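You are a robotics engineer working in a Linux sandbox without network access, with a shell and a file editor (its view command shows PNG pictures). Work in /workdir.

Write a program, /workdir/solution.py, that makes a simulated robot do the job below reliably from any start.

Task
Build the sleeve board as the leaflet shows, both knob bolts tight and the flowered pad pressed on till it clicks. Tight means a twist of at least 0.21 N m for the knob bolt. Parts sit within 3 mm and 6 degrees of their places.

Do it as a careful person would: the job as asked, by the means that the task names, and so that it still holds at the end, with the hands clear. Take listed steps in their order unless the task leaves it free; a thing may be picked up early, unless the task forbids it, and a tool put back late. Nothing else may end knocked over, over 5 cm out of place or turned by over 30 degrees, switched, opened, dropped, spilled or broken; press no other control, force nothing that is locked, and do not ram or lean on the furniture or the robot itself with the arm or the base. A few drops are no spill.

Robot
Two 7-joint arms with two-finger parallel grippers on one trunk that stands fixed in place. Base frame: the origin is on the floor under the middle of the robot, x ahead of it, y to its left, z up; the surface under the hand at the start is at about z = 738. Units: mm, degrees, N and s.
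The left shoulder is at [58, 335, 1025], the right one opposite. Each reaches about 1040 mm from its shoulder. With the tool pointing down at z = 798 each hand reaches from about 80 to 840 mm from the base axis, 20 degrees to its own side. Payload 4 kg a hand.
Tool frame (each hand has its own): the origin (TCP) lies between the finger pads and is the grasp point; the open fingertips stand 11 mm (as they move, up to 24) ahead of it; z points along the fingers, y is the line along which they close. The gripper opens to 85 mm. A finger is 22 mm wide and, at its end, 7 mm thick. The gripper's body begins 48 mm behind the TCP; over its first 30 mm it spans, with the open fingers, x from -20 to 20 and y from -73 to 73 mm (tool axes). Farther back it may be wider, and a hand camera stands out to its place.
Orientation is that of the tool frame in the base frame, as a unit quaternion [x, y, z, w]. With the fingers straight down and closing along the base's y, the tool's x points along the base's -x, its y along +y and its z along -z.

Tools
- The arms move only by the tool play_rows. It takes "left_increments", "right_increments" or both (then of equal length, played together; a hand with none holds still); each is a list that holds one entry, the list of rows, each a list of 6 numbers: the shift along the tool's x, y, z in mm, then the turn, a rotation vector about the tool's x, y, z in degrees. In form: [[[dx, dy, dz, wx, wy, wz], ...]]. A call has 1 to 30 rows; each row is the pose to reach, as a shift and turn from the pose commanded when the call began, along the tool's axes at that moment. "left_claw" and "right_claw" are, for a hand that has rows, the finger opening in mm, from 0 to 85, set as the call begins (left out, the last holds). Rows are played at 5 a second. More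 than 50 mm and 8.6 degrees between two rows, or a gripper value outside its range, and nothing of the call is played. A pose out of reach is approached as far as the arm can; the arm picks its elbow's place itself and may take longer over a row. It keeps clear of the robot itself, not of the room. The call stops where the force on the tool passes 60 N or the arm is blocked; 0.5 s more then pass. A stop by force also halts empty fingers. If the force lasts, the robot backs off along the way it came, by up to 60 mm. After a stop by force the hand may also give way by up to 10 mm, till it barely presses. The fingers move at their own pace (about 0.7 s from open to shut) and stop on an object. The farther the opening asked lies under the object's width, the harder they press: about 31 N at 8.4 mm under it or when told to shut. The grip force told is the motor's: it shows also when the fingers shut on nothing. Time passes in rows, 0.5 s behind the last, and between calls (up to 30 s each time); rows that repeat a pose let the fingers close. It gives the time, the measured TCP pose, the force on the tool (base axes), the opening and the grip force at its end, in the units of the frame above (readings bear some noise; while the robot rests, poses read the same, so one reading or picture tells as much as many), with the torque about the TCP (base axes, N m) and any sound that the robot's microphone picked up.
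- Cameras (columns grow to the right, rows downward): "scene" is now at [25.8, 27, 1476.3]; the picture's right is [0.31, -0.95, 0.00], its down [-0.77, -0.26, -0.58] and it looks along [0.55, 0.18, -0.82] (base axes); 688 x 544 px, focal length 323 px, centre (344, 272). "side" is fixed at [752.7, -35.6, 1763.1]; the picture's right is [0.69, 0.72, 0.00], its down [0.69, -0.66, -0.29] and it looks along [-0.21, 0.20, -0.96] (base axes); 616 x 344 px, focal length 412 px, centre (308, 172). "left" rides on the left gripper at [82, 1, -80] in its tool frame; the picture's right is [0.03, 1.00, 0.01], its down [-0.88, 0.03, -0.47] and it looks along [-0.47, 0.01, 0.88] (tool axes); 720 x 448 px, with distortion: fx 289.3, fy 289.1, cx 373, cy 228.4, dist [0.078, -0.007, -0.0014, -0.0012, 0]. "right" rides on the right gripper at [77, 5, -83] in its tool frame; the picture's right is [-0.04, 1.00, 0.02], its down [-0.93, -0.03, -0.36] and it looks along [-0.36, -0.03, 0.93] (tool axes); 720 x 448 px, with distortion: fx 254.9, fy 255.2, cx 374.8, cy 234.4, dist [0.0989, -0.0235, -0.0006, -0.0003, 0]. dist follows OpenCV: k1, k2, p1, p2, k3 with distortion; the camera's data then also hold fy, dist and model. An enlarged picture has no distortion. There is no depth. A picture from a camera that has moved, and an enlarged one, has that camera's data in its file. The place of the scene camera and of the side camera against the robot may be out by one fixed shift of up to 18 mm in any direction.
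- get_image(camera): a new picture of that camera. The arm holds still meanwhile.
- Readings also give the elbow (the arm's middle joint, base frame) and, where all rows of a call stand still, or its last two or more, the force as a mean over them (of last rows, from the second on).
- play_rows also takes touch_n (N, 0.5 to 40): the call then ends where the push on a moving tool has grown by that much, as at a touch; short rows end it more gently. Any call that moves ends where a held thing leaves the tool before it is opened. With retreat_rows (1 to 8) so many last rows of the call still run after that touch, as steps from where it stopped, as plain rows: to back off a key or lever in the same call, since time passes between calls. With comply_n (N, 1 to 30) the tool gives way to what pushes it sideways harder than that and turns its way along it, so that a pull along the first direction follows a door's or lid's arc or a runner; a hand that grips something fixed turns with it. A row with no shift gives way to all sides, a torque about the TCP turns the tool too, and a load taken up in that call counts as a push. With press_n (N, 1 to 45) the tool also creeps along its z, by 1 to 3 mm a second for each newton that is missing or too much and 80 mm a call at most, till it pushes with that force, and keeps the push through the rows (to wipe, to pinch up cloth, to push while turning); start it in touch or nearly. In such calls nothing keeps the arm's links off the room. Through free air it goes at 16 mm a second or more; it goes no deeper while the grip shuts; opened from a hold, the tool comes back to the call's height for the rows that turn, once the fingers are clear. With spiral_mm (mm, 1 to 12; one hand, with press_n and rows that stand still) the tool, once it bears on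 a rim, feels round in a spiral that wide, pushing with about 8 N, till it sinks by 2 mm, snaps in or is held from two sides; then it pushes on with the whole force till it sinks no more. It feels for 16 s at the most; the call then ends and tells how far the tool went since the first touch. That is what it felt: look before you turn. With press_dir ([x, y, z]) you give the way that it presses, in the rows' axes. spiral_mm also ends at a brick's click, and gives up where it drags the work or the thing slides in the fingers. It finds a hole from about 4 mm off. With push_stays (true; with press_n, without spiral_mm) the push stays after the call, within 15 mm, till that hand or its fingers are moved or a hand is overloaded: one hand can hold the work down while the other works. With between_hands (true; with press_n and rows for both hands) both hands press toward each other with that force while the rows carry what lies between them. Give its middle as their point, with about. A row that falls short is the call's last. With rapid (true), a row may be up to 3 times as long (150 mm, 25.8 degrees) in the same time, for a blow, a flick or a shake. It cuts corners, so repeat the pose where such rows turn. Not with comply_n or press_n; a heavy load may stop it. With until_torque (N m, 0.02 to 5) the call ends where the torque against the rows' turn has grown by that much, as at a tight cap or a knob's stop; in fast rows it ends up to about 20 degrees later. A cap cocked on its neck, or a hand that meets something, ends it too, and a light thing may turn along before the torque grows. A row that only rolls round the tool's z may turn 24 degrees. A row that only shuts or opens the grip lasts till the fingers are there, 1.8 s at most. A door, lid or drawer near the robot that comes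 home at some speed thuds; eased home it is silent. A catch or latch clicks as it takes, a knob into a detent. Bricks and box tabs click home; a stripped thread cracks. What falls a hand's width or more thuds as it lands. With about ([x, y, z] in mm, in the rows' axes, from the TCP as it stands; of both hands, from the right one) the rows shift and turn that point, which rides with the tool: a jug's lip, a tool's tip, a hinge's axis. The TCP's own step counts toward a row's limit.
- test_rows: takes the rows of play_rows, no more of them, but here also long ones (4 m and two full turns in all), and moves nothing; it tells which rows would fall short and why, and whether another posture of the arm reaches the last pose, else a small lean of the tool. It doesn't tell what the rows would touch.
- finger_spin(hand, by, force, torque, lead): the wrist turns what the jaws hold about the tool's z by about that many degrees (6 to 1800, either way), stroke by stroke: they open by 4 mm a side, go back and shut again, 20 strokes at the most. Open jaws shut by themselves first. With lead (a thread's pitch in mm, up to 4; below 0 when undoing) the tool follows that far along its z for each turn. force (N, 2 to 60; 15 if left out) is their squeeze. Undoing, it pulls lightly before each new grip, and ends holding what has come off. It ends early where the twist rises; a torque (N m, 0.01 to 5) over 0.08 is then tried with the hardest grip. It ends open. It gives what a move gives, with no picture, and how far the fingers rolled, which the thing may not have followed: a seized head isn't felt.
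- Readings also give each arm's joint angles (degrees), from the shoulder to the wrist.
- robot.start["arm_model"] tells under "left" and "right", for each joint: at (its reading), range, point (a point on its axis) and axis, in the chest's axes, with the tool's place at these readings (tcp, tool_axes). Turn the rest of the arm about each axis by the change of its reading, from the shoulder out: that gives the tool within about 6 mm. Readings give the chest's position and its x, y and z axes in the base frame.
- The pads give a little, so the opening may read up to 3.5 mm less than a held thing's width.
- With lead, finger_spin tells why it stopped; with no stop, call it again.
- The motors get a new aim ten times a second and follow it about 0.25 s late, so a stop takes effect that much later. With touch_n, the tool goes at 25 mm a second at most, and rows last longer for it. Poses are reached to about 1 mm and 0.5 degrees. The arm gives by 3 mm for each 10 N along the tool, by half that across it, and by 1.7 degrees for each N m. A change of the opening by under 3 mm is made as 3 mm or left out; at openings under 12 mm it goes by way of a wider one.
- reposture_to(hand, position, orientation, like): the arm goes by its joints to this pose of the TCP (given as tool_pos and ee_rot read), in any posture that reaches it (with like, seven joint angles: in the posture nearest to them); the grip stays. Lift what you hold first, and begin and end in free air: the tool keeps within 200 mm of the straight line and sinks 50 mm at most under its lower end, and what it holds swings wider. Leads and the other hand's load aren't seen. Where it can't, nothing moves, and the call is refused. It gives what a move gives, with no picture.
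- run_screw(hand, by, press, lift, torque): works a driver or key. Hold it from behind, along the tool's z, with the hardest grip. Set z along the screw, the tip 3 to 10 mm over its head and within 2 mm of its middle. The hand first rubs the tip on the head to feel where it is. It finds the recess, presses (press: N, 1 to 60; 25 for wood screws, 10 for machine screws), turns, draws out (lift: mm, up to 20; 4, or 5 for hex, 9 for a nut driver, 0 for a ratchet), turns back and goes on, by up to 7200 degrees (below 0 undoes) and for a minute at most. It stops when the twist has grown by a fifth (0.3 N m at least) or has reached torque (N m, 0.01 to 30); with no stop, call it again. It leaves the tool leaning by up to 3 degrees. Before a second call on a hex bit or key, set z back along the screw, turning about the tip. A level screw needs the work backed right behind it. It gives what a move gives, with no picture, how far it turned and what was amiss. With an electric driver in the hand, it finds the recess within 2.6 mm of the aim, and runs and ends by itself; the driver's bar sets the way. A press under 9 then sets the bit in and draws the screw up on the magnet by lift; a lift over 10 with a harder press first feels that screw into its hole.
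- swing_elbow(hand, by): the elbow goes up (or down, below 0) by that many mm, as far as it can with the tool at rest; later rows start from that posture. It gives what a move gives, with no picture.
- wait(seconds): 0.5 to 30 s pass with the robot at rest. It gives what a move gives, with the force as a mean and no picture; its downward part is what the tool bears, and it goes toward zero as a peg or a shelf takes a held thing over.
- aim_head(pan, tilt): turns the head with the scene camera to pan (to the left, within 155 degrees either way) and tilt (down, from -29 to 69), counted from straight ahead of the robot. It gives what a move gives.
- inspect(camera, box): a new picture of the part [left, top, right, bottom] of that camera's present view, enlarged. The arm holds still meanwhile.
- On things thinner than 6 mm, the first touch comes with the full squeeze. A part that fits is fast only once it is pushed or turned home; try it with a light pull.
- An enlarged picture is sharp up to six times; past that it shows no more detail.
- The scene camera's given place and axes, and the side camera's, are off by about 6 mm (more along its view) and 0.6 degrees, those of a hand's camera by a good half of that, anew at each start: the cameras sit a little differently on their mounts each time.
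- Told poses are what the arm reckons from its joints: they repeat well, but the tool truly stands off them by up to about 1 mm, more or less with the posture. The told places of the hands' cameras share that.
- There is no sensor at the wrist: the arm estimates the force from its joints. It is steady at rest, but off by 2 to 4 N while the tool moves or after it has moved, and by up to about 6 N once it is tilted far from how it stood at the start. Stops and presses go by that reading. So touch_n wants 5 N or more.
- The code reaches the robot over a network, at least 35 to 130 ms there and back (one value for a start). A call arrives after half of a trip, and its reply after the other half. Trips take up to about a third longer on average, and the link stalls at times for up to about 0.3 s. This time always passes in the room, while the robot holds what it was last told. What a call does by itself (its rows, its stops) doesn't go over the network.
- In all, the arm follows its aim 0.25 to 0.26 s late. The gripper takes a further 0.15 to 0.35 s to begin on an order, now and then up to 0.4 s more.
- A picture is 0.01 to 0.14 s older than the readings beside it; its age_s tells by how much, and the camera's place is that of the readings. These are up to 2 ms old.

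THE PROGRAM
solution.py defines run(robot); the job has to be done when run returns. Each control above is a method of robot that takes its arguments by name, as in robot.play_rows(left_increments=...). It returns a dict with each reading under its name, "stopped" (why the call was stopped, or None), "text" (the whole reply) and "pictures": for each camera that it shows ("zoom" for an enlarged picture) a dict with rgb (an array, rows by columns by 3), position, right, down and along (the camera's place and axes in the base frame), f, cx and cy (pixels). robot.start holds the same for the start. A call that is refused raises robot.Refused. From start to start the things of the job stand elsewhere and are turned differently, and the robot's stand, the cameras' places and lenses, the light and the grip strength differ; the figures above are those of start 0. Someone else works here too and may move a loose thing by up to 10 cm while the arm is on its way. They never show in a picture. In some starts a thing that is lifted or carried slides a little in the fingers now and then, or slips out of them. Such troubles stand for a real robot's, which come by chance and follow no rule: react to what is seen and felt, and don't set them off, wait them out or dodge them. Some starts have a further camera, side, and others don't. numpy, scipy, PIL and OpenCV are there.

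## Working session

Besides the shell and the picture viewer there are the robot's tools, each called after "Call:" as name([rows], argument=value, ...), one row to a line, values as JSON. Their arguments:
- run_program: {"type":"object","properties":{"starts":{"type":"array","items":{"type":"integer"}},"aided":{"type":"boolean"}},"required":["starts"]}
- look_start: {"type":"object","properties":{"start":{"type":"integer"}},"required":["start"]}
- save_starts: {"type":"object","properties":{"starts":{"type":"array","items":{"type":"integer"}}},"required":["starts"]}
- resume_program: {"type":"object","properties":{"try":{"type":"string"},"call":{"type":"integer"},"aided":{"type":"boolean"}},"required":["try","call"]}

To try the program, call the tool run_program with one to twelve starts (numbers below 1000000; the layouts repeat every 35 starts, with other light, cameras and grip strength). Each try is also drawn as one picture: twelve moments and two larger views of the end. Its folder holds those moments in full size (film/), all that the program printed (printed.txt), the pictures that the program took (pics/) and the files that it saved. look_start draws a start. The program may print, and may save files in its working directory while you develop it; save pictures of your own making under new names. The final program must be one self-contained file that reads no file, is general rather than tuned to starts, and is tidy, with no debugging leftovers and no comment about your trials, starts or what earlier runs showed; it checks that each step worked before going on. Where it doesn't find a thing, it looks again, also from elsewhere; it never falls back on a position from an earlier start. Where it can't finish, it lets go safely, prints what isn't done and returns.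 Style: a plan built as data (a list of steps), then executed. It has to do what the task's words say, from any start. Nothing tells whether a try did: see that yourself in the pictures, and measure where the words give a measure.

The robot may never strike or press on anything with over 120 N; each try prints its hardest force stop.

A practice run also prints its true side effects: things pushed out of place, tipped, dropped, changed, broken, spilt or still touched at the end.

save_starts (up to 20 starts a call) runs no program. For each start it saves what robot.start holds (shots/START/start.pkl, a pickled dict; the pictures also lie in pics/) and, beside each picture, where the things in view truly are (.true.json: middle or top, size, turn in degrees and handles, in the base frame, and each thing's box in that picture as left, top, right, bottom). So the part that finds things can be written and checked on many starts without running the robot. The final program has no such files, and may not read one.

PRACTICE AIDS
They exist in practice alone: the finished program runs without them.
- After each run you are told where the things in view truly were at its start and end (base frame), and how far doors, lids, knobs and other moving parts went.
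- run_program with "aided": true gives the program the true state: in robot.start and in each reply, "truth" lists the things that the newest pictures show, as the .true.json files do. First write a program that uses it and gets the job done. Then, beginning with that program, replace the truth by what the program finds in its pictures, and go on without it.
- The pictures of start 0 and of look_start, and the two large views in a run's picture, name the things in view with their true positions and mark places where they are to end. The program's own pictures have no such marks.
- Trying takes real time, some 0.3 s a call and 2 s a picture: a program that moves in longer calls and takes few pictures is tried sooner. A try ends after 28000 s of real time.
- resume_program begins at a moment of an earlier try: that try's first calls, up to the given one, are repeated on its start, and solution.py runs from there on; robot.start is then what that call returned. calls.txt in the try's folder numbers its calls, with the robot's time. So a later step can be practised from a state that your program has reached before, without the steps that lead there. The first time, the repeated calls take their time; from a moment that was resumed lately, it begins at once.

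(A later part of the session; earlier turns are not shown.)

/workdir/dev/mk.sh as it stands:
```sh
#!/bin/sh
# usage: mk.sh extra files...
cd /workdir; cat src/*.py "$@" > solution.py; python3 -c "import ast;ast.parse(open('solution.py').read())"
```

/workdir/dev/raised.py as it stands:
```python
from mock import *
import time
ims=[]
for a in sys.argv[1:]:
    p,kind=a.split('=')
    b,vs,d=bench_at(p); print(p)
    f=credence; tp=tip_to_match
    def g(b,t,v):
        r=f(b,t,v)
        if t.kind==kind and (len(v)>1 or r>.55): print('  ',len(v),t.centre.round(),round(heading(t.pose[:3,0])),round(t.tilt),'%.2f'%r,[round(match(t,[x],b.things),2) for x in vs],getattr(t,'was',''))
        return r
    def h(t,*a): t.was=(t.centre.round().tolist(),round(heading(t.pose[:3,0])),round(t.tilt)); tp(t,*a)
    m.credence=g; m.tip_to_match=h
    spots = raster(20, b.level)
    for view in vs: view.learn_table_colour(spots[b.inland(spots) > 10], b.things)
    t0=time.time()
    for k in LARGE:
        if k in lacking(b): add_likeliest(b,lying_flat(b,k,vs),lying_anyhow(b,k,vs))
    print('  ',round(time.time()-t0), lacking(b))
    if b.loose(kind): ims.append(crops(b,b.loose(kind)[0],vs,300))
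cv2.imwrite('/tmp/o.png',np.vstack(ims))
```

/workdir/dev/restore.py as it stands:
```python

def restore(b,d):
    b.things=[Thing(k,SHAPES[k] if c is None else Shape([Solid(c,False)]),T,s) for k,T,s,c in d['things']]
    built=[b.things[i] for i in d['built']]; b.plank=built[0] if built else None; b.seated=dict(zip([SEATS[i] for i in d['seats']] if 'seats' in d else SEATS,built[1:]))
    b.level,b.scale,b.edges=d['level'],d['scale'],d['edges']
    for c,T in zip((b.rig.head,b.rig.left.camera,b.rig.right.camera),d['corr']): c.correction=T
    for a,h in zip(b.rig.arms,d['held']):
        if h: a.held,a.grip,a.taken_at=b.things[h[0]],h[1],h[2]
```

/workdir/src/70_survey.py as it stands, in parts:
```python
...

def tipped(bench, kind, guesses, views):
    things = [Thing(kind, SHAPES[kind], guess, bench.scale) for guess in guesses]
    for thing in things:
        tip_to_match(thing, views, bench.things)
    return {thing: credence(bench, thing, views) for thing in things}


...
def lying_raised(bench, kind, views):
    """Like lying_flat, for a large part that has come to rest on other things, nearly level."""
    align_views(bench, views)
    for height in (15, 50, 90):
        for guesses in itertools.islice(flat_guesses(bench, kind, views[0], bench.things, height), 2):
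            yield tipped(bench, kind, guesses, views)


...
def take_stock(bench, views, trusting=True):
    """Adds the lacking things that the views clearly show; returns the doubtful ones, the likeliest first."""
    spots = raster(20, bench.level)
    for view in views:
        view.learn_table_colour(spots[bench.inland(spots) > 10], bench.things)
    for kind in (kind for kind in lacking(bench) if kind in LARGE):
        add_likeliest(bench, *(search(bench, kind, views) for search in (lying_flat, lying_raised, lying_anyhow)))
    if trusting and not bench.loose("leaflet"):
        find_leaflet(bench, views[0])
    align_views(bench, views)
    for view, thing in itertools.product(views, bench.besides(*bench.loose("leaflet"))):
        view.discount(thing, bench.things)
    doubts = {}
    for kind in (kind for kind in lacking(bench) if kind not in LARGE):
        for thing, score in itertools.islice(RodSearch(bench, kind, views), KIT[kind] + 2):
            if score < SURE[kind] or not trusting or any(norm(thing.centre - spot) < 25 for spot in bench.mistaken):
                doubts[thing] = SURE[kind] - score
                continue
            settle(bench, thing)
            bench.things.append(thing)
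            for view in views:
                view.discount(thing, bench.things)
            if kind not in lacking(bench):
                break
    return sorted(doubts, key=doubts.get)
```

```bash
cd /workdir; sed -i 's/def tipped(bench/def tilted_offers(bench/; s/yield tipped(bench/yield tilted_offers(bench/; s/\*(search(bench, kind, views) for search in/*(seek(bench, kind, views) for seek in/' src/70_survey.py; sed -i 's/lying_flat(b,k,vs),lying_anyhow/lying_flat(b,k,vs),lying_raised(b,k,vs),lying_anyhow/' dev/raised.py; cat dev/py; time dev/py dev/raised.py '036_start190/stock0041*=pad' '037_start194/stock0192*=riser' '037_start194/stock0095*=riser' '029_start136/stock*=board' '030_start186/stock0483*=board'
```

```text
#!/bin/sh
cd /workdir; PYTHONPATH=$PYTHONPATH:/workdir/dev exec python3 "$@"
036_start190/stock0041*
   1 [480. 316. 757.] 45 0 0.64 [0.04, 0.09, 0.64] 
   1 [429. 280. 757.] -142 0 0.70 [0.14, 0.17, 0.7] 
   1 [440. 297. 757.] 39 0 0.64 [0.01, 0.07, 0.64] 
   1 [437. 288. 757.] -141 0 0.61 [0.1, 0.13, 0.61] 
   3 [467. -71. 761.] 81 15 0.00 [1.0, 0.82, 0.62] ([450.0, -65.0, 772.0], 81, 0)
   3 [468. -74. 754.] -104 15 0.00 [0.0, 0.0, 0.0] ([450.0, -65.0, 772.0], -99, 0)
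   3 [476.  -4. 759.] -102 9 0.00 [0.85, 0.69, 0.88] ([465.0, -10.0, 772.0], -105, 0)
   3 [466. -38. 761.] 86 21 0.00 [0.51, 0.44, 0.88] ([465.0, -10.0, 772.0], 75, 0)
   3 [433. 171. 785.] 147 20 0.00 [0.91, 0.44, 0.57] ([425.0, 165.0, 807.0], 150, 0)
   3 [426. 166. 802.] -43 36 0.00 [0.64, 0.66, 0.34] ([425.0, 165.0, 807.0], -30, 0)
   3 [464. -24. 789.] 85 38 0.00 [0.76, 0.4, 0.62] ([450.0, -15.0, 807.0], 81, 0)
   3 [452. -17. 802.] -89 19 0.58 [0.6, 0.46, 0.67] ([450.0, -15.0, 807.0], -99, 0)
   3 [408. 163. 830.] 144 20 0.51 [0.77, 0.37, 0.38] ([400.0, 155.0, 847.0], 150, 0)
   3 [415. 155. 834.] -27 27 0.39 [0.63, 0.26, 0.28] ([400.0, 155.0, 847.0], -30, 0)
   3 [439. -58. 816.] 80 0 0.59 [0.69, 0.66, 0.44] ([420.0, -50.0, 847.0], 81, 0)
   3 [439. -57. 821.] -95 14 0.58 [0.57, 0.67, 0.53] ([420.0, -50.0, 847.0], -99, 0)
   3 [421. 167. 807.] 138 29 0.90 [0.99, 0.9, 0.83] ([418.0, 164.0, 813.0], 136, 27)
   3 [420. 165. 807.] -47 31 0.60 [0.53, 0.6, 0.67] ([418.0, 164.0, 813.0], -44, 27)
   15 []
037_start194/stock0192*
   3 [851. -66. 763.] 109 31 0.00 [0.77, 0.82, 0.49] ([825.0, -65.0, 775.0], 111, 0)
   3 [851. -66. 763.] -71 31 0.00 [0.71, 0.78, 0.46] ([825.0, -65.0, 775.0], -69, 0)
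   3 [781.  93. 764.] 68 40 0.00 [0.33, 0.13, 0.54] ([760.0, 90.0, 775.0], 81, 0)
   3 [789. 106. 757.] -121 37 0.00 [0.28, 0.07, 0.25] ([760.0, 90.0, 775.0], -99, 0)
   3 [336.  76. 821.] 75 28 0.20 [0.39, 0.15, 0.02] ([330.0, 70.0, 810.0], 81, 0)
   3 [352.  74. 787.] -100 25 0.21 [0.33, 0.26, 0.03] ([330.0, 70.0, 810.0], -99, 0)
   3 [803. -59. 810.] 106 20 0.42 [0.33, 0.14, 0.68] ([785.0, -65.0, 810.0], 111, 0)
   3 [851. -73. 766.] -74 31 0.00 [0.6, 0.39, 0.83] ([785.0, -65.0, 810.0], -69, 0)
   3 [330.  84. 855.] 78 19 0.35 [0.36, 0.06, 0.58] ([315.0, 65.0, 850.0], 81, 0)
   3 [327.  73. 858.] -102 18 0.36 [0.36, 0.1, 0.6] ([315.0, 65.0, 850.0], -99, 0)
   3 [573.  52. 846.] -71 26 0.17 [0.28, 0.0, 0.27] ([565.0, 55.0, 850.0], -69, 0)
   3 [573.  54. 846.] 109 27 0.19 [0.3, 0.01, 0.34] ([565.0, 55.0, 850.0], 111, 0)
   3 [457. 106. 742.] 84 120 0.00 [0.54, 0.49, 0.41] ([450.0, 103.0, 756.0], 87, 92)
   3 [452. 106. 749.] -96 117 0.00 [0.79, 0.28, 0.49] ([450.0, 103.0, 756.0], -93, 92)
   3 [455. 105. 756.] 86 13 0.00 [0.48, 0.34, 0.39] ([450.0, 103.0, 756.0], 87, 3)
   3 [452. 105. 759.] -94 8 0.36 [0.35, 0.33, 0.41] ([450.0, 103.0, 756.0], -93, 3)
   3 [457. 104. 752.] 87 89 0.95 [0.91, 0.97, 0.97] ([450.0, 103.0, 756.0], 87, 88)
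   3 [457. 104. 752.] -93 89 0.95 [0.91, 0.99, 0.96] ([450.0, 103.0, 756.0], -93, 88)
   17 ['washer', 'dowel', 'bolt']
037_start194/stock0095*
   1 [527. 142. 760.] -168 0 0.57 [0.08, 0.21, 0.57] 
   3 [503.  99. 761.] 13 14 0.00 [0.47, 0.23, 0.24] ([470.0, 90.0, 775.0], 12, 0)
   3 [501.  97. 766.] -167 12 0.00 [0.55, 0.24, 0.22] ([470.0, 90.0, 775.0], -168, 0)
   3 [845. -67. 764.] -74 44 0.00 [0.53, 0.39, 0.79] ([825.0, -65.0, 775.0], -69, 0)
   3 [851. -66. 763.] 109 31 0.00 [0.74, 0.82, 0.46] ([825.0, -65.0, 775.0], 111, 0)
   3 [323.  65. 844.] -96 14 0.12 [0.22, 0.06, 0.04] ([340.0, 70.0, 810.0], -93, 0)
   3 [321.  63. 848.] 85 12 0.13 [0.22, 0.06, 0.06] ([340.0, 70.0, 810.0], 87, 0)
   3 [848. -70. 769.] -74 25 0.00 [0.36, 0.26, 0.9] ([785.0, -65.0, 810.0], -69, 0)
   3 [800. -59. 810.] 117 23 0.30 [0.31, 0.1, 0.53] ([785.0, -65.0, 810.0], 111, 0)
   3 [308.  59. 873.] -84 15 0.18 [0.17, 0.54, 0.06] ([320.0, 60.0, 850.0], -93, 0)
   3 [314.  69. 855.] 96 26 0.16 [0.19, 0.35, 0.02] ([320.0, 60.0, 850.0], 87, 0)
   3 [462.  89. 851.] -169 1 0.23 [0.32, 0.15, 0.23] ([435.0, 85.0, 850.0], -168, 0)
   3 [460.  93. 852.] 13 18 0.24 [0.2, 0.35, 0.13] ([435.0, 85.0, 850.0], 12, 0)
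   3 [ 569. -367.  761.] 75 86 0.00 [0.23, 0.37, 0.1] ([566.0, -373.0, 757.0], 59, 72)
   3 [ 565. -368.  760.] -107 86 0.00 [0.13, 0.34, 0.12] ([566.0, -373.0, 757.0], -121, 72)
   3 [ 564. -374.  753.] 73 17 0.00 [0.16, 0.65, 0.22] ([566.0, -373.0, 757.0], 59, 18)
   3 [ 580. -375.  752.] -115 16 0.00 [0.07, 0.57, 0.18] ([566.0, -373.0, 757.0], -121, 18)
   3 [ 552. -377.  759.] 61 97 0.00 [0.11, 0.47, 0.14] ([568.0, -361.0, 757.0], 50, 91)
   3 [ 552. -377.  759.] -119 97 0.00 [0.13, 0.5, 0.11] ([568.0, -361.0, 757.0], -130, 91)
   3 [ 569. -346.  767.] 61 82 0.25 [0.3, 0.36, 0.1] ([568.0, -361.0, 757.0], 50, 89)
   3 [ 557. -368.  762.] -120 82 0.00 [0.13, 0.39, 0.08] ([568.0, -361.0, 757.0], -130, 89)
   3 [ 570. -370.  754.] 64 17 0.00 [0.17, 0.63, 0.15] ([568.0, -361.0, 757.0], 50, 1)
   3 [ 583. -376.  751.] -118 16 0.00 [0.12, 0.61, 0.16] ([568.0, -361.0, 757.0], -130, 1)
   3 [506.  99. 777.] 13 0 0.63 [0.62, 0.62, 0.66] ([508.0, 98.0, 780.0], 13, 1)
   3 [506.  99. 777.] -167 0 0.97 [0.99, 0.97, 0.96] ([508.0, 98.0, 780.0], -167, 1)
   3 [511.  98. 758.] 14 57 0.00 [0.21, 0.24, 0.25] ([508.0, 98.0, 780.0], 13, 90)
   3 [511. 101. 764.] -164 62 0.00 [0.2, 0.27, 0.23] ([508.0, 98.0, 780.0], -167, 90)
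   3 [508.  98. 766.] 17 115 0.00 [0.3, 0.27, 0.29] ([508.0, 98.0, 780.0], 13, 90)
   3 [509.  96. 762.] -165 112 0.00 [0.23, 0.26, 0.35] ([508.0, 98.0, 780.0], -167, 90)
   21 ['washer', 'dowel', 'bolt']
029_start136/stock*
   3 [490.  97. 766.] 63 0 0.94 [1.0, 0.96, 0.86] ([490.0, 95.0, 763.0], 63, 0)
   3 [489.  96. 767.] -112 4 0.42 [0.47, 0.44, 0.35] ([490.0, 95.0, 763.0], -117, 0)
   4 ['washer', 'bolt']
030_start186/stock0483*
   3 [609.  56. 791.] -103 7 0.00 [0.22, 0.28, 0.37] ([625.0, 45.0, 772.0], -105, 0)
   3 [644.  50. 748.] 64 33 0.00 [0.18, 0.62, 0.22] ([625.0, 45.0, 772.0], 75, 0)
   3 [602.  21. 788.] -102 8 0.00 [0.13, 0.48, 0.19] ([620.0, 15.0, 772.0], -105, 0)
   3 [631.  51. 768.] 69 30 0.00 [0.12, 0.5, 0.3] ([620.0, 15.0, 772.0], 75, 0)
   3 [581.  61. 833.] -101 5 0.96 [1.0, 0.99, 0.9] ([600.0, 55.0, 807.0], -105, 0)
   3 [614.  57. 799.] 72 28 0.00 [0.12, 0.62, 0.27] ([600.0, 55.0, 807.0], 75, 0)
   26 ['washer', 'bolt']
real	1m24.061s
user	1m30.230s
sys	0m0.739s
```

```bash
cd /workdir; cat dev/smoke.py | head -40; cat dev/res2.py; cat dev/drop.py; time python3 dev/smoke.py 1 | tail -5; grep -c CRASH /tmp/smoke/log.txt
```

```text
"""runs all code paths against a blind mock robot"""
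import sys,os; sys.path.insert(0,'/workdir/dev'); os.makedirs('/tmp/smoke',exist_ok=True); os.chdir('/tmp/smoke')
from mock import *
n=int(sys.argv[1]) if sys.argv[1:] else 1
def setup(b):
    if not b.plank:
        m.from_truth(b,[t for f in glob.glob(f'/workdir/shots/{n}/pics/*.true.json') for t in json.load(open(f))['things']])
        find_table(b,View(b.rig.robot.start['pictures']['scene'],np.eye(4),1,[]))
m.PLAN[0].action=m.PLAN[1].action=m.survey=setup; m.match=lambda *a:0.7
for f in('truth','trace'): exec(compile(open(f'/workdir/dev/{f}.py').read(),f,'exec'),m.__dict__)
m.DEV.keep=False; _push=m.push; m.push=lambda a,d,f,h=np.inf:min(_push(a,d,f,h),h)
m.run(Mock(n)); m.recover(m.DEV.bench)
"""usage: res2.py 'RUN/stateglob=statement' ... -> solution.py for several resumes"""
import sys,pickle,base64,os,glob,re
L=[]
for a in sys.argv[1:]:
    g,code=a.split('=',1); p=sorted(glob.glob('/workdir/runs/'+g))[0]; d=pickle.load(open(p,'rb'))
    if isinstance(d,tuple): d=d[1]
    L.append((d,code)); print(p.split('/')[-2],int(re.search(r'\d{4}',os.path.basename(p))[0]),code)
open('/tmp/st.py','w').write('''
import base64
STS=pickle.loads(base64.b64decode(%r))
def run(robot):
    d,code=min(STS,key=lambda x:abs(x[0]['rig']['clock']-robot.start['clock'])+sum(norm(np.subtract(x[0]['rig'][k],robot.start[k])) for k in ('left_tool_pos','right_tool_pos')))
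    b=Bench(Rig(robot)); restore(b,d); print(code)
    try: exec(code,globals(),dict(b=b))
    except Exception as e: print('CRASH',repr(e)); P('CRASH',traceback.format_exc())
'''%base64.b64encode(pickle.dumps(L)))
os.system('/workdir/dev/mk.sh dev/truth.py dev/trace.py dev/restore.py dev/drop.py /tmp/st.py')

def only(b,seat,upset=True):
    if upset: recover(b)
    print('pending',len(execute(b,[s for s in PLAN if s.seats==(seat,)]))); clear_hands(b); b.rig.head.look()
def drops(b,seat,n,seed=0,far=18):
    global TRIES
    rng=np.random.default_rng(seed); left=[n]; f=Bench.travel; TRIES=n+4
    def travel(bench,arm,goal,*a):
        if arm.held and left[0] and sys._getframe(2).f_code.co_name!='clear_hands':
            left[0]-=1; way=bench.way_to(arm,goal,arm.opening); k=rng.integers(0,min(len(way),far))
            if k: arm.play(way[:k])
            P('dropping',show(arm.held)); arm.held=None; arm.play(way[k:k+3],85); arm.set_fingers(85)
            raise Trouble('DROP')
        return f(bench,arm,goal,*a)
    Bench.travel=travel
    only(b,seat,False)
The sleeve board is built.
0
real	0m57.758s
user	1m34.416s
sys	0m0.236s
```

```bash
cd /workdir; python3 dev/res2.py '031_start187/state*_10*=drops(b,BOLTS[0],8)' '031_start193/state*_08*=drops(b,WASHERS[0],8)' '031_start190/state*_13*=drops(b,PAD,6)' '031_start194/state*_04*=drops(b,RISER,6)'; ls runs | tail -20
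```

```text
031_start187 460 drops(b,BOLTS[0],8)
031_start193 433 drops(b,WASHERS[0],8)
031_start190 782 drops(b,PAD,6)
031_start194 198 drops(b,RISER,6)
028_start157
029_start136
030_start175
030_start181
030_start183
030_start184
030_start185
030_start186
031_start187
031_start188
031_start190
031_start191
031_start193
031_start194
032_start188
033_start191
034_start187
035_start193
036_start190
037_start194
```

Call:
resume_program(try="031_start193", call=433)

```text
start 193: the program ran to its end; ended at 1367 s after 446 calls; force stops 0; side effects: none; picture: runs/038_start193/film.png
truly, at the start (base frame, mm): base plank middle [554.0, 152.0, 750.0], turned -98.0 degrees; riser block middle [668.0, 439.0, 771.0], turned 94.0 degrees; tapered board middle [688.0, 87.0, 753.0], turned -88.0 degrees; dowel middle [336.0, 76.0, 761.0], turned 130.0 degrees; dowel middle [390.0, -132.0, 761.0], turned 25.0 degrees; dowel middle [358.0, -259.0, 761.0], turned 63.0 degrees; dowel middle [589.0, -191.0, 761.0], turned 156.0 degrees; washer middle [488.0, -159.0, 784.0], turned -102.0 degrees; washer middle [474.0, -227.0, 784.0], turned -107.0 degrees; flowered pad middle [435.0, 215.0, 750.0], turned -106.0 degrees; knob bolt middle [393.0, -189.0, 767.0], turned -154.0 degrees; knob bolt middle [396.0, -21.0, 751.0], turned 159.0 degrees; hardware stand middle [481.0, -193.0, 765.0], turned -102.0 degrees
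truly, at the end (base frame, mm): base plank middle [554.0, 152.0, 750.0], turned -99.0 degrees; riser block middle [568.0, 233.0, 788.0], turned -99.0 degrees; tapered board middle [555.0, 152.0, 830.0], turned -99.0 degrees; dowel middle [559.0, 177.0, 811.0], turned 156.0 degrees; washer middle [579.0, 298.0, 835.0], turned -127.0 degrees; washer middle [547.0, 4.0, 835.0], turned -51.0 degrees; flowered pad middle [435.0, 215.0, 750.0], turned -106.0 degrees; knob bolt middle [393.0, -189.0, 767.0], turned -155.0 degrees; knob bolt middle [396.0, -21.0, 751.0], turned 159.0 degrees
drops(b,WASHERS[0],8)
lay the first washer on its hole: DROP
lay the first washer on its hole: DROP
lay the first washer on its hole: DROP
lay the first washer on its hole: DROP
lay the first washer on its hole: DROP
lay the first washer on its hole: DROP
lay the first washer on its hole: DROP
lay the first washer on its hole: DROP
pending 0
```

Call:
resume_program(try="031_start190", call=782)

```text
start 190: the program ran to its end; ended at 1692 s after 311 calls; force stops 0; side effects: none; picture: runs/039_start190/film.png
truly, at the start (base frame, mm): base plank middle [500.0, -12.0, 757.0], turned -102.0 degrees; riser block middle [373.0, 34.0, 777.0], turned -115.0 degrees; tapered board middle [674.0, 52.0, 760.0], turned 76.0 degrees; dowel middle [405.0, -205.0, 767.0], turned -96.0 degrees; dowel middle [415.0, 297.0, 784.0], turned 162.0 degrees; dowel middle [404.0, 391.0, 784.0], turned 159.0 degrees; dowel middle [401.0, -114.0, 767.0], turned -8.0 degrees; washer middle [484.0, -262.0, 790.0], turned -124.0 degrees; washer middle [465.0, -326.0, 790.0], turned 78.0 degrees; flowered pad middle [394.0, 280.0, 757.0], turned 80.0 degrees; knob bolt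 middle [628.0, -344.0, 758.0], turned -106.0 degrees; knob bolt middle [358.0, -308.0, 758.0], turned -158.0 degrees; hardware stand middle [475.0, -294.0, 771.0], turned -106.0 degrees
truly, at the end (base frame, mm): base plank middle [499.0, -10.0, 757.0], turned -100.0 degrees; riser block middle [512.0, 67.0, 794.0], turned -101.0 degrees; tapered board middle [497.0, -11.0, 834.0], turned -101.0 degrees; dowel middle [502.0, 13.0, 816.0], turned -95.0 degrees; dowel middle [518.0, 101.0, 816.0], turned -7.0 degrees; flowered pad middle [487.0, -67.0, 846.0], turned -100.0 degrees; knob bolt middle [524.0, 130.0, 805.0], turned 159.0 degrees; knob bolt middle [514.0, 74.0, 805.0], turned 1.0 degrees
drops(b,PAD,6)
press the pad on till it clicks: DROP
press the pad on till it clicks: DROP
press the pad on till it clicks: DROP
press the pad on till it clicks: DROP
press the pad on till it clicks: DROP
press the pad on till it clicks: DROP
pending 0
```

Call:
resume_program(try="031_start194", call=198)

```text
start 194: the program ran to its end; ended at 1412 s after 728 calls; force stops 0; side effects: none; picture: runs/040_start194/film.png
truly, at the start (base frame, mm): base plank middle [550.0, -59.0, 740.0], turned -86.0 degrees; riser block middle [436.0, 278.0, 760.0], turned 151.0 degrees; tapered board middle [683.0, 66.0, 743.0], turned -67.0 degrees; dowel middle [350.0, -84.0, 751.0], turned 4.0 degrees; dowel middle [683.0, -442.0, 751.0], turned 140.0 degrees; dowel middle [574.0, -253.0, 751.0], turned 82.0 degrees; dowel middle [383.0, -27.0, 768.0], turned 129.0 degrees; washer middle [569.0, -339.0, 773.0], turned -50.0 degrees; washer middle [585.0, -403.0, 773.0], turned -79.0 degrees; flowered pad middle [387.0, 63.0, 740.0],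 turned -93.0 degrees; knob bolt middle [439.0, -302.0, 741.0], turned -16.0 degrees; knob bolt middle [452.0, -160.0, 741.0], turned 174.0 degrees; hardware stand middle [577.0, -371.0, 755.0], turned -76.0 degrees
truly, at the end (base frame, mm): base plank middle [550.0, -59.0, 740.0], turned -86.0 degrees; riser block middle [545.0, 20.0, 777.0], turned -86.0 degrees; tapered board middle [683.0, 66.0, 743.0], turned -67.0 degrees; dowel middle [350.0, -84.0, 751.0], turned 4.0 degrees; dowel middle [549.0, -35.0, 755.0], turned 139.0 degrees; dowel middle [574.0, -253.0, 751.0], turned 82.0 degrees; dowel middle [543.0, 55.0, 755.0], turned 139.0 degrees; washer middle [569.0, -339.0, 773.0], turned -50.0 degrees; washer middle [585.0, -403.0, 773.0], turned -79.0 degrees; flowered pad middle [386.0, 61.0, 740.0], turned -90.0 degrees; knob bolt middle [439.0, -302.0, 741.0], turned -16.0 degrees; knob bolt middle [452.0, -160.0, 741.0], turned 174.0 degrees
drops(b,RISER,6)
set the riser on the dowels: DROP
set the riser on the dowels: DROP
set the riser on the dowels: DROP
set the riser on the dowels: DROP
set the riser on the dowels: DROP
set the riser on the dowels: DROP
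set the riser on the dowels: the riser does not sit in the fingers as it should
pending 0
```

```bash
cd /workdir; cat dev/lg.py; cat dev/odd.py | head -30; dev/py dev/lg.py 040_start194 0 2000 'dropping|TROUBLE|Trouble|lay_aside|pick|measure_grip|stock' | cut -c1-220 | head -70
```

```text
import sys,re
# usage: lg.py run from to [regex]; compacts push logs
f,a,b=sys.argv[1],int(sys.argv[2]),int(sys.argv[3]); rx=sys.argv[4] if len(sys.argv)>4 else ''
for l in open(f'/workdir/runs/{f}/log.txt'):
    m=re.match(r'\[(\d+)\]',l)
    if m and not a<=int(m.group(1))<=b: continue
    if not re.search(rx,l) or "['stops so far: 1'] " in l: continue
    if 'push [' in l and 'full' not in sys.argv: l=re.sub(r'\S+,\S+,-?(\S+):\S+,\S+,(\S+)',r'\1:\2',l)
    print(re.sub(' +',' ',l.rstrip())[:420])
"""only the steps with something odd"""
import sys,re,subprocess
for l in subprocess.run(['python3','/workdir/dev/sum.py',sys.argv[1]],capture_output=True,text=True).stdout.split('\n'):
    w=l.split()
    if not w: continue
    k=w[0].split('@')[0]; l=l.replace("!'heard: snap']",'snap')
    ms=[int(x[1:]) for x in w if re.fullmatch(r'[egsc]\d\d',x)]
    odd=l.startswith('==') or re.search('TROUBLE|CRASH|NOWAY|!|NO|~',l) or min(ms,default=99)<(50 if k in('10','11') else 65) or len([x for x in w if re.match(r'p\d',x)])>(4 if k=='13' else 2) or k=='12' and sys.argv[2:] or any(not -2.2<float(x[1:])<0.7 for x in w if re.match('=[-0-9]',x))
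    if odd: print(l[:520])
[15] picked riser left cost 0.2 lean 0 open 41.2 of 41.3 F 34.2
[16] dropping riser[498.5 130.2 854.3] y-139.1 t0.2
[18] TROUBLE DROP | drops only press_in bring travel 85.0 0.0
[41] stock board[683.7 65.7 742.4] y-67.5 t0.1 stand[ 577.3 -371.8 751.1] y-75.5 t0.2 pad[381.3 63.2 739.8] y-92.9 t0.0 washer[ 569.4 -339.4 772.5] y0.0 t0.0 dowel[349.4 -84.2 750.2] y-0.0 t0.0 dowel[ 574.3 -253.3 750.2]
[59] stock | lacking ['riser'] 0
[71] stock | lacking ['riser'] 0
[86] stock riser[437.7 131.4 761.4] y-8.8 t114.0 | lacking [] 0
[104] picked riser left cost 0.3 lean 41 open 56.8 of 56.1 F 34.2 {'makeshift': True}
[105] dropping riser[453.3 163.1 829. ] y-58.6 t125.7
[107] TROUBLE DROP | drops only press_in bring fetch lay_aside set_down travel 85.0 85.0
[130] stock board[683.9 65.8 742.3] y-67.6 t0.1 riser[445.5 179.1 763.7] y-38.4 t99.4 stand[ 577.3 -371.8 751.1] y-75.6 t0.2 pad[381. 63.3 739.8] y-92.5 t0.0 washer[ 569.3 -339.5 772.5] y-0.0 t0.0 dowel[349.5 -84.4 750.2
[153] picked riser left cost 0.1 lean 40 open 56.8 of 56.1 F 33.7 {'makeshift': True}
[154] dropping riser[450.6 205.9 833. ] y-50.4 t101.8
[156] TROUBLE DROP | drops only press_in bring fetch lay_aside set_down travel 85.0 85.0
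[178] stock board[683.7 65.8 742.4] y-67.6 t0.1 riser[387.3 259.3 759.8] y-156.8 t0.1 stand[ 577.2 -372.1 751.1] y-75.5 t0.2 pad[380.4 62.6 739.9] y-92.1 t0.0 washer[ 569.3 -340. 772.5] y0.0 t0.0 dowel[349.6 -84.7 750.2]
[205] picked riser right cost 0.1 lean 0 open 41.2 of 41.3 F 33.9
[206] dropping riser[392.8 199. 816.5] y-138.9 t0.2
[208] TROUBLE DROP | drops only press_in bring travel 85.0 85.0
[232] stock board[683.8 65.9 742.4] y-67.5 t0.1 riser[393.1 192.4 773.7] y-135.9 t12.4 stand[ 577.2 -371.7 751.1] y-75.6 t0.2 pad[386.3 61.1 739.9] y-89.6 t0.0 washer[ 569.4 -339.5 772.5] y0.0 t0.0 washer[ 586.5 -403. 77
[250] picked riser left cost 0.2 lean 12 open 41.2 of 41.3 F 33.3
[251] dropping riser[420.4 160.5 853.8] y-126.7 t10.0
[253] TROUBLE DROP | drops only press_in bring travel 85.0 85.0
[275] stock board[683.7 65.7 742.4] y-67.5 t0.1 riser[497.5 102.9 768.9] y-8.8 t90.6 stand[ 577.2 -372.2 751.1] y-75.5 t0.2 pad[386.3 61. 739.8] y-90.1 t0.0 washer[ 569.4 -340. 772.5] y-0.0 t0.0 dowel[349.3 -84.5 750.2] 
[298] picked riser left cost 0.2 lean 45 open 56.8 of 56.1 F 33.4 {'makeshift': True}
[298] dropping riser[497. 102.9 809.5] y-8.9 t90.1
[300] TROUBLE DROP | drops only press_in bring fetch lay_aside set_down travel 85.0 85.0
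[324] stock board[683.7 65.7 742.5] y-67.5 t0.1 riser[469.4 107.6 761.5] y-17.2 t67.7 stand[ 577.2 -371.9 751.2] y-75.6 t0.2 pad[386.3 60.9 739.8] y-90.1 t0.0 washer[ 569.4 -339.5 772.6] y-0.0 t0.0 washer[ 585.9 -403.5 7
[351] picked riser left cost 0.3 lean 49 open 56.8 of 56.1 F 33.6 {'makeshift': True}
[368] picked riser left cost 0.1 lean 90 open 41.6 of 41.3 F 33.1
[378] measure_grip riser[544.2 21.9 824.5] y-86.1 t1.6 m0.53 0.51 0.46 0.59
[382] measure_grip riser[544.5 19.9 808.6] y-86.4 t0.2 m0.52 0.52 0.47 0.56
[457] measure_grip riser[544.4 20.3 812.9] y-86.4 t0.4 m0.51 0.50 0.48 0.53
[461] measure_grip riser[544.6 19.9 808.7] y-86.5 t0.2 m0.54 0.56 0.49 0.56
[537] measure_grip riser[543.8 22.2 811.1] y-86.0 t0.4 m0.52 0.54 0.46 0.55
[541] measure_grip riser[545.3 19.7 809. ] y-86.6 t0.1 m0.52 0.53 0.45 0.56
[614] measure_grip riser[546.3 18.3 811.7] y-86.1 t0.4 m0.49 0.49 0.43 0.54
[614] TROUBLE the riser does not sit in the fingers as it should | drops only press_in bring try_entering measure_grip 41.2 85.0
[645] stock board[683.6 65.7 742.5] y-67.5 t0.1 riser[459.7 182.8 816. ] y103.7 t90.1 stand[ 577.3 -371.8 751.1] y-75.6 t0.2 pad[386.3 61.1 739.8] y-90.1 t0.0 washer[ 569.3 -339.9 772.5] y-0.0 t0.0 dowel[349.7 -84.4 750.
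[673] picked riser left cost 0.4 lean 75 open 41.2 of 41.3 F 33.8
[680] measure_grip riser[544.3 20. 824.9] y-86.2 t0.6 m0.92 0.98 0.94 0.87
[684] measure_grip riser[544.4 19.4 809.4] y-86.7 t0.3 m0.92 0.96 0.96 0.87
```

```bash
cd /workdir; python3 dev/res2.py '031_start187/state*_10*=drops(b,BOLTS[0],8,1)' '031_start193/state*_07*=drops(b,BOARD,6)' '031_start190/state*_05*=drops(b,UPPER_DOWELS[0],8)' '031_start194/state*_11*=drops(b,BOLTS[1],6,2)'
```

```text
031_start187 460 drops(b,BOLTS[0],8,1)
031_start193 383 drops(b,BOARD,6)
031_start190 296 drops(b,UPPER_DOWELS[0],8)
031_start194 612 drops(b,BOLTS[1],6,2)
```

Call:
resume_program(try="031_start187", call=460)

```text
start 187: the program ran to its end; ended at 1299 s after 462 calls; force stops 0; side effects: sleeve bolt0 on the floor; picture: runs/041_start187/film.png
truly, at the start (base frame, mm): base plank middle [541.0, 19.0, 749.0], turned -102.0 degrees; riser block middle [471.0, 420.0, 769.0], turned -107.0 degrees; tapered board middle [698.0, 103.0, 752.0], turned -113.0 degrees; dowel middle [476.0, 0.0, 760.0], turned -145.0 degrees; dowel middle [505.0, -11.0, 777.0], turned -140.0 degrees; dowel middle [571.0, -148.0, 760.0], turned 107.0 degrees; dowel middle [520.0, -122.0, 777.0], turned 51.0 degrees; washer middle [421.0, -327.0, 782.0], turned 93.0 degrees; washer middle [425.0, -392.0, 782.0], turned 76.0 degrees; flowered pad middle [401.0, 103.0, 749.0], turned -106.0 degrees; knob bolt middle [581.0, -221.0, 750.0], turned -124.0 degrees; knob bolt middle [574.0, -328.0, 750.0], turned -67.0 degrees; hardware stand middle [423.0, -360.0, 763.0], turned -87.0 degrees
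truly, at the end (base frame, mm): base plank middle [540.0, 21.0, 749.0], turned -102.0 degrees; riser block middle [556.0, 97.0, 786.0], turned -102.0 degrees; tapered board middle [539.0, 21.0, 825.0], turned -102.0 degrees; dowel middle [564.0, 131.0, 763.0], turned 58.0 degrees; washer middle [555.0, 104.0, 831.0], turned 92.0 degrees; washer middle [569.0, 159.0, 831.0], turned -126.0 degrees; flowered pad middle [401.0, 103.0, 749.0], turned -106.0 degrees; knob bolt middle [89.0, -249.0, 10.0], turned 129.0 degrees; knob bolt middle [569.0, 159.0, 802.0], turned -136.0 degrees; hardware stand middle [423.0, -360.0, 763.0], turned -87.0 degrees
drops(b,BOLTS[0],8,1)
put the first knob bolt in: DROP
put the first knob bolt in: DROP
put the first knob bolt in: DROP
put the first knob bolt in: DROP
put the first knob bolt in: DROP
put the first knob bolt in: DROP
put the first knob bolt in: DROP
put the first knob bolt in: DROP
pending 0
```

Call:
resume_program(try="031_start193", call=383)

```text
start 193: the program ran to its end; ended at 730 s after 248 calls; force stops 0; side effects: none; picture: runs/042_start193/film.png
truly, at the start (base frame, mm): base plank middle [554.0, 152.0, 750.0], turned -98.0 degrees; riser block middle [668.0, 439.0, 771.0], turned 94.0 degrees; tapered board middle [688.0, 87.0, 753.0], turned -88.0 degrees; dowel middle [336.0, 76.0, 761.0], turned 130.0 degrees; dowel middle [390.0, -132.0, 761.0], turned 25.0 degrees; dowel middle [358.0, -259.0, 761.0], turned 63.0 degrees; dowel middle [589.0, -191.0, 761.0], turned 156.0 degrees; washer middle [488.0, -159.0, 784.0], turned -102.0 degrees; washer middle [474.0, -227.0, 784.0], turned -107.0 degrees; flowered pad middle [435.0, 215.0, 750.0], turned -106.0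 degrees; knob bolt middle [393.0, -189.0, 767.0], turned -154.0 degrees; knob bolt middle [396.0, -21.0, 751.0], turned 159.0 degrees; hardware stand middle [481.0, -193.0, 765.0], turned -102.0 degrees
truly, at the end (base frame, mm): base plank middle [554.0, 152.0, 750.0], turned -99.0 degrees; riser block middle [566.0, 233.0, 788.0], turned -98.0 degrees; tapered board middle [556.0, 151.0, 830.0], turned -97.0 degrees; dowel middle [571.0, 269.0, 811.0], turned 37.0 degrees; dowel middle [558.0, 176.0, 765.0], turned 62.0 degrees; dowel middle [558.0, 176.0, 811.0], turned 157.0 degrees; washer middle [488.0, -159.0, 784.0], turned -102.0 degrees; washer middle [474.0, -227.0, 784.0], turned -107.0 degrees; flowered pad middle [435.0, 215.0, 750.0], turned -106.0 degrees; knob bolt middle [393.0, -189.0, 767.0], turned -155.0 degrees; knob bolt middle [395.0, -23.0, 751.0], turned -147.0 degrees
drops(b,BOARD,6)
set the board on the dowels: DROP
set the board on the dowels: DROP
set the board on the dowels: DROP
set the board on the dowels: the plank is not to be seen
set the board on the dowels: the plank is not to be seen
set the board on the dowels: the plank is not to be seen
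set the board on the dowels: the plank is not to be seen
set the board on the dowels: the plank is not to be seen
set the board on the dowels: the plank is not to be seen
set the board on the dowels: the plank is not to be seen
pending 1
```

Call:
resume_program(try="031_start190", call=296)

```text
start 190: the program ran to its end; ended at 959 s after 369 calls; force stops 0; side effects: none; picture: runs/043_start190/film.png
truly, at the start (base frame, mm): base plank middle [500.0, -12.0, 757.0], turned -102.0 degrees; riser block middle [373.0, 34.0, 777.0], turned -115.0 degrees; tapered board middle [674.0, 52.0, 760.0], turned 76.0 degrees; dowel middle [405.0, -205.0, 767.0], turned -96.0 degrees; dowel middle [415.0, 297.0, 784.0], turned 162.0 degrees; dowel middle [404.0, 391.0, 784.0], turned 159.0 degrees; dowel middle [401.0, -114.0, 767.0], turned -8.0 degrees; washer middle [484.0, -262.0, 790.0], turned -124.0 degrees; washer middle [465.0, -326.0, 790.0], turned 78.0 degrees; flowered pad middle [394.0, 280.0, 757.0], turned 80.0 degrees; knob bolt middle [628.0, -344.0, 758.0], turned -106.0 degrees; knob bolt middle [358.0, -308.0, 758.0], turned -158.0 degrees; hardware stand middle [475.0, -294.0, 771.0], turned -106.0 degrees
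truly, at the end (base frame, mm): base plank middle [500.0, -12.0, 757.0], turned -102.0 degrees; riser block middle [516.0, 65.0, 794.0], turned -101.0 degrees; tapered board middle [674.0, 52.0, 760.0], turned 76.0 degrees; dowel middle [610.0, 169.0, 754.0], turned -48.0 degrees; washer middle [484.0, -262.0, 790.0], turned -124.0 degrees; washer middle [465.0, -326.0, 790.0], turned 78.0 degrees; flowered pad middle [394.0, 280.0, 757.0], turned 80.0 degrees; knob bolt middle [628.0, -344.0, 758.0], turned -106.0 degrees; knob bolt middle [358.0, -308.0, 758.0], turned -158.0 degrees
drops(b,UPPER_DOWELS[0],8)
press the first dowel into the riser: DROP
press the first dowel into the riser: DROP
press the first dowel into the riser: DROP
press the first dowel into the riser: DROP
press the first dowel into the riser: DROP
press the first dowel into the riser: DROP
press the first dowel into the riser: DROP
press the first dowel into the riser: DROP
pending 0
```

Call:
resume_program(try="031_start194", call=612)

```text
start 194: the program ran to its end; ended at 1414 s after 267 calls; force stops 0; side effects: none; picture: runs/044_start194/film.png
truly, at the start (base frame, mm): base plank middle [550.0, -59.0, 740.0], turned -86.0 degrees; riser block middle [436.0, 278.0, 760.0], turned 151.0 degrees; tapered board middle [683.0, 66.0, 743.0], turned -67.0 degrees; dowel middle [350.0, -84.0, 751.0], turned 4.0 degrees; dowel middle [683.0, -442.0, 751.0], turned 140.0 degrees; dowel middle [574.0, -253.0, 751.0], turned 82.0 degrees; dowel middle [383.0, -27.0, 768.0], turned 129.0 degrees; washer middle [569.0, -339.0, 773.0], turned -50.0 degrees; washer middle [585.0, -403.0, 773.0], turned -79.0 degrees; flowered pad middle [387.0, 63.0,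 740.0], turned -93.0 degrees; knob bolt middle [439.0, -302.0, 741.0], turned -16.0 degrees; knob bolt middle [452.0, -160.0, 741.0], turned 174.0 degrees; hardware stand middle [577.0, -371.0, 755.0], turned -76.0 degrees
truly, at the end (base frame, mm): base plank middle [550.0, -59.0, 740.0], turned -86.0 degrees; riser block middle [544.0, 21.0, 777.0], turned -86.0 degrees; tapered board middle [550.0, -58.0, 817.0], turned -86.0 degrees; dowel middle [542.0, 55.0, 799.0], turned 5.0 degrees; washer middle [569.0, -339.0, 773.0], turned -50.0 degrees; washer middle [546.0, 87.0, 822.0], turned -51.0 degrees; flowered pad middle [387.0, 63.0, 740.0], turned -93.0 degrees; knob bolt middle [700.0, 356.0, 741.0], turned -50.0 degrees; knob bolt middle [431.0, -203.0, 741.0], turned 162.0 degrees
drops(b,BOLTS[1],6,2)
put the second knob bolt in: DROP
put the second knob bolt in: the right arm could not follow its way
put the second knob bolt in: the right arm could not follow its way
put the second knob bolt in: the right arm could not follow its way
put the second knob bolt in: the right arm could not follow its way
put the second knob bolt in: the right arm could not follow its way
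put the second knob bolt in: the right arm could not follow its way
put the second knob bolt in: the right arm could not follow its way
put the second knob bolt in: the right arm could not follow its way
put the second knob bolt in: the right arm could not follow its way
pending 1
```

```bash
cd /workdir; dev/py dev/lg.py 044_start194 0 130 | cut -c1-330 | head -50
```

```text
[3] STEP 11 put the second knob bolt in cpu 1
[11] locate bolt[ 452. -161. 740.4] y-74.9 t82.2 m0.71 0.52 0.58 0.92
[17] picked bolt right cost 0.8 lean 40 open 28.0 of 27.5 F 34.1 {'makeshift': True}
[18] dropping bolt[428.4 -59.3 819.7] y-89.7 t82.1
[20] TROUBLE DROP | drops only bring fetch lay_aside set_down travel 41.6 85.0
[20] RECOVER
[43] rod 0.56 bolt[ 427.7 -203.5 739.9] y89.5 t82.9
[43] rod 0.48 bolt[699.4 357.6 742.9] y-119.5 t85.2
[43] rod 0.37 bolt[694.9 361. 743.2] y-131.6 t79.6
[43] rod 0.31 bolt[966.5 323.8 748.4] y-105.8 t71.6
[43] stock stand[ 577.3 -372.5 751. ] y-75.6 t0.2 pad[387.9 63.2 739.9] y-92.7 t0.0 | lacking ['bolt'] 4
[47] ! play_rows ["right hand out of reach, approached as far as the arm can: row 14 (row 14: the arm would meet the robot's body; short by 13.0 mm and 5.0 degrees)"]
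[47] TROUBLE the right arm could not follow its way | drops only recover survey resolve closer_looks go_looking play 85.0 85.0
[47] RECOVER
[70] rod 0.57 bolt[ 427.9 -202.9 739.2] y89.5 t82.4
[70] rod 0.50 bolt[699.3 357.8 743.3] y-119.3 t85.9
[70] rod 0.37 bolt[696. 361.2 744.4] y-133.1 t78.2
[70] rod 0.33 bolt[965.9 323. 748.6] y-109.4 t71.1
[70] stock stand[ 577.3 -372.5 751. ] y-75.6 t0.2 pad[387.9 63.2 739.9] y-92.7 t0.0 | lacking ['bolt'] 4
[74] ! play_rows ["right hand out of reach, approached as far as the arm can: row 14 (row 14: the arm would meet the robot's body; short by 12.0 mm and 5.0 degrees)"]
[74] TROUBLE the right arm could not follow its way | drops only recover survey resolve closer_looks go_looking play 85.0 85.0
[74] RECOVER
[97] rod 0.56 bolt[ 427.9 -203.6 739.4] y89.1 t82.7
[97] rod 0.50 bolt[699.2 357.7 743.4] y-119.8 t85.7
[97] rod 0.42 bolt[692.8 361.3 743.5] y-126.3 t77.1
[97] rod 0.34 bolt[973.1 325.8 742.8] y-93.7 t80.5
[97] stock stand[ 577.3 -372.5 751. ] y-75.6 t0.2 pad[387.9 63.2 739.9] y-92.7 t0.0 | lacking ['bolt'] 4
[101] ! play_rows ["right hand out of reach, approached as far as the arm can: row 14 (row 14: the arm would meet the robot's body; short by 12.0 mm and 4.0 degrees)"]
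[101] TROUBLE the right arm could not follow its way | drops only recover survey resolve closer_looks go_looking play 85.0 85.0
[101] RECOVER
[124] rod 0.56 bolt[ 428.1 -203. 739.3] y89.5 t82.6
[124] rod 0.50 bolt[699. 357.9 743.3] y-119.2 t85.8
[124] rod 0.32 bolt[965.9 321.6 748. ] y-109.6 t72.0
[124] rod 0.32 bolt[973.2 341.6 741.1] y-90.3 t82.2
[124] stock stand[ 577.3 -372.5 751. ] y-75.6 t0.2 pad[387.9 63.2 739.9] y-92.7 t0.0 | lacking ['bolt'] 4
[128] ! play_rows ["right hand out of reach, approached as far as the arm can: row 14 (row 14: the arm would meet the robot's body; short by 12.0 mm and 5.0 degrees)"]
[128] TROUBLE the right arm could not follow its way | drops only recover survey resolve closer_looks go_looking play 85.0 85.0
[128] RECOVER
```

```bash
cd /workdir; dev/py dev/lg.py 041_start187 0 2000 'dropping|picked' | cut -c1-200; dev/py dev/lg.py 042_start193 0 140 | cut -c1-200
```

```text
[14] picked bolt right cost 0.4 lean 40 open 27.7 of 27.3 F 33.5
[15] dropping bolt[ 443. -305.4 870.8] y64.2 t78.8
[58] picked bolt right cost 0.3 lean 0 open 28.1 of 27.3 F 33.8 {'makeshift': True}
[59] dropping bolt[ 574. -223.4 787.4] y-50.9 t81.9
[102] picked bolt left cost 0.1 lean 40 open 27.7 of 27.3 F 34.0
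[103] dropping bolt[ 647.8 -217.8 968.1] y140.8 t66.8
[150] picked bolt right cost 0.9 lean 8 open 15.2 of 15.1 F 33.8 {'makeshift': True}
[151] dropping bolt[ 610.7 -299.3 785.5] y90.4 t82.5
[194] picked bolt right cost 0.8 lean 40 open 28.1 of 27.3 F 33.4
[194] dropping bolt[ 609.5 -309.9 788.5] y91.3 t86.5
[242] picked bolt right cost 0.1 lean 50 open 28.1 of 27.3 F 33.5
[243] dropping bolt[ 606.6 -157.6 833.1] y-85.9 t82.0
[285] picked bolt right cost 0.8 lean 40 open 28.1 of 27.3 F 34.0
[286] dropping bolt[ 596.9 -138.8 957.8] y93.3 t53.5
[330] picked bolt right cost 0.3 lean 20 open 28.1 of 27.3 F 33.3 {'makeshift': True}
[331] dropping bolt[ 459. -145.6 865.4] y82.9 t78.7
[388] picked bolt right cost 1.0 lean 31 open 15.6 of 15.1 F 33.5 {'makeshift': True}
[403] picked bolt right cost 0.1 lean 50 open 27.7 of 27.3 F 34.0
[3] STEP 7 set the board on the dowels cpu 1
[7] locate board[689.1 86.6 752.8] y-87.6 t0.2 m0.98 1.00 0.94 1.00
[7] locate board[689.1 86.6 752.8] y-87.6 t0.2 m0.98 1.00 0.94 1.00
[12] picked board left cost 0.5 lean 0 open 60.8 of 60.2 F 34.3
[13] dropping board[574.9 142.5 881.4] y-96.8 t0.1
[15] TROUBLE DROP | drops only press_in bring travel 84.8 85.0
[15] RECOVER
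[39] rod 0.91 washer[ 489.6 -159.8 785.4] y-0.0 t2.9
[39] rod 0.84 washer[ 474.5 -228. 785.9] y-0.0 t2.6
[39] rod 0.73 bolt[396.4 -21. 750.6] y-21.7 t82.5
[39] rod 0.54 bolt[ 393.5 -189.4 767.3] y6.7 t64.9
[39] stock board[555.6 152.3 830.3] y-98.7 t0.4 stand[ 482.1 -193.9 761.8] y-102.1 t0.2 pad[435.5 215.2 750.3] y-106.0 t0.1 washer[ 489.6 -159.8 784.1] y0.0 t0.0 washer[ 474.5 -228. 784.1] y0.0 t0.0 b
[45] locate bolt[ 392.9 -189. 767.3] y6.3 t63.0 m0.83 0.89 0.87 0.50
[45] STEP 7 set the board on the dowels cpu 67
[51] locate board[555.4 151.9 830.2] y-98.6 t0.4 m0.95 0.98 0.88 0.98
[51] locate board[555.4 151.9 830.2] y-98.6 t0.4 m0.95 0.98 0.88 0.98
[57] picked board left cost 0.0 lean 0 open 60.8 of 60.2 F 34.8
[58] dropping board[555.3 151.4 870.2] y-98.7 t0.6
[60] TROUBLE DROP | drops only press_in bring travel 85.0 85.0
[60] RECOVER
[82] rod 0.92 washer[ 489.5 -159.8 785.4] y-0.0 t3.1
[82] rod 0.81 washer[ 474.8 -227.6 785.5] y-0.0 t2.6
[82] rod 0.69 bolt[395.9 -23. 750.7] y-23.4 t82.3
[82] rod 0.50 bolt[ 394.8 -188.2 767. ] y9.5 t62.6
[82] rod 0.37 bolt[ 394.8 -190.4 766.5] y-7.6 t62.7
[82] stock board[554.9 151.9 830.2] y-99.6 t0.4 stand[ 482. -193.8 761.8] y-102.1 t0.2 pad[435.4 215.1 750.2] y-106.0 t0.1 washer[ 489.5 -159.8 784.1] y-0.0 t0.0 washer[ 474.8 -227.6 784.1] y-0.0 t0.0
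[88] locate bolt[ 392.6 -189.2 767.1] y6.4 t62.9 m0.83 0.89 0.83 0.52
[88] STEP 7 set the board on the dowels cpu 139
[95] locate board[554.4 151.4 830.2] y-99.4 t0.4 m0.97 0.97 0.95 0.98
[95] locate board[554.4 151.4 830.2] y-99.4 t0.4 m0.97 0.97 0.95 0.98
[101] picked board left cost 0.0 lean 0 open 60.8 of 60.2 F 34.9
[102] dropping board[554.1 150.9 870. ] y-99.3 t0.4
[104] TROUBLE DROP | drops only press_in bring travel 85.0 85.0
[104] RECOVER
[127] TROUBLE the plank is not to be seen | drops only recover survey relocate_work 85.0 85.0
[127] RECOVER
```

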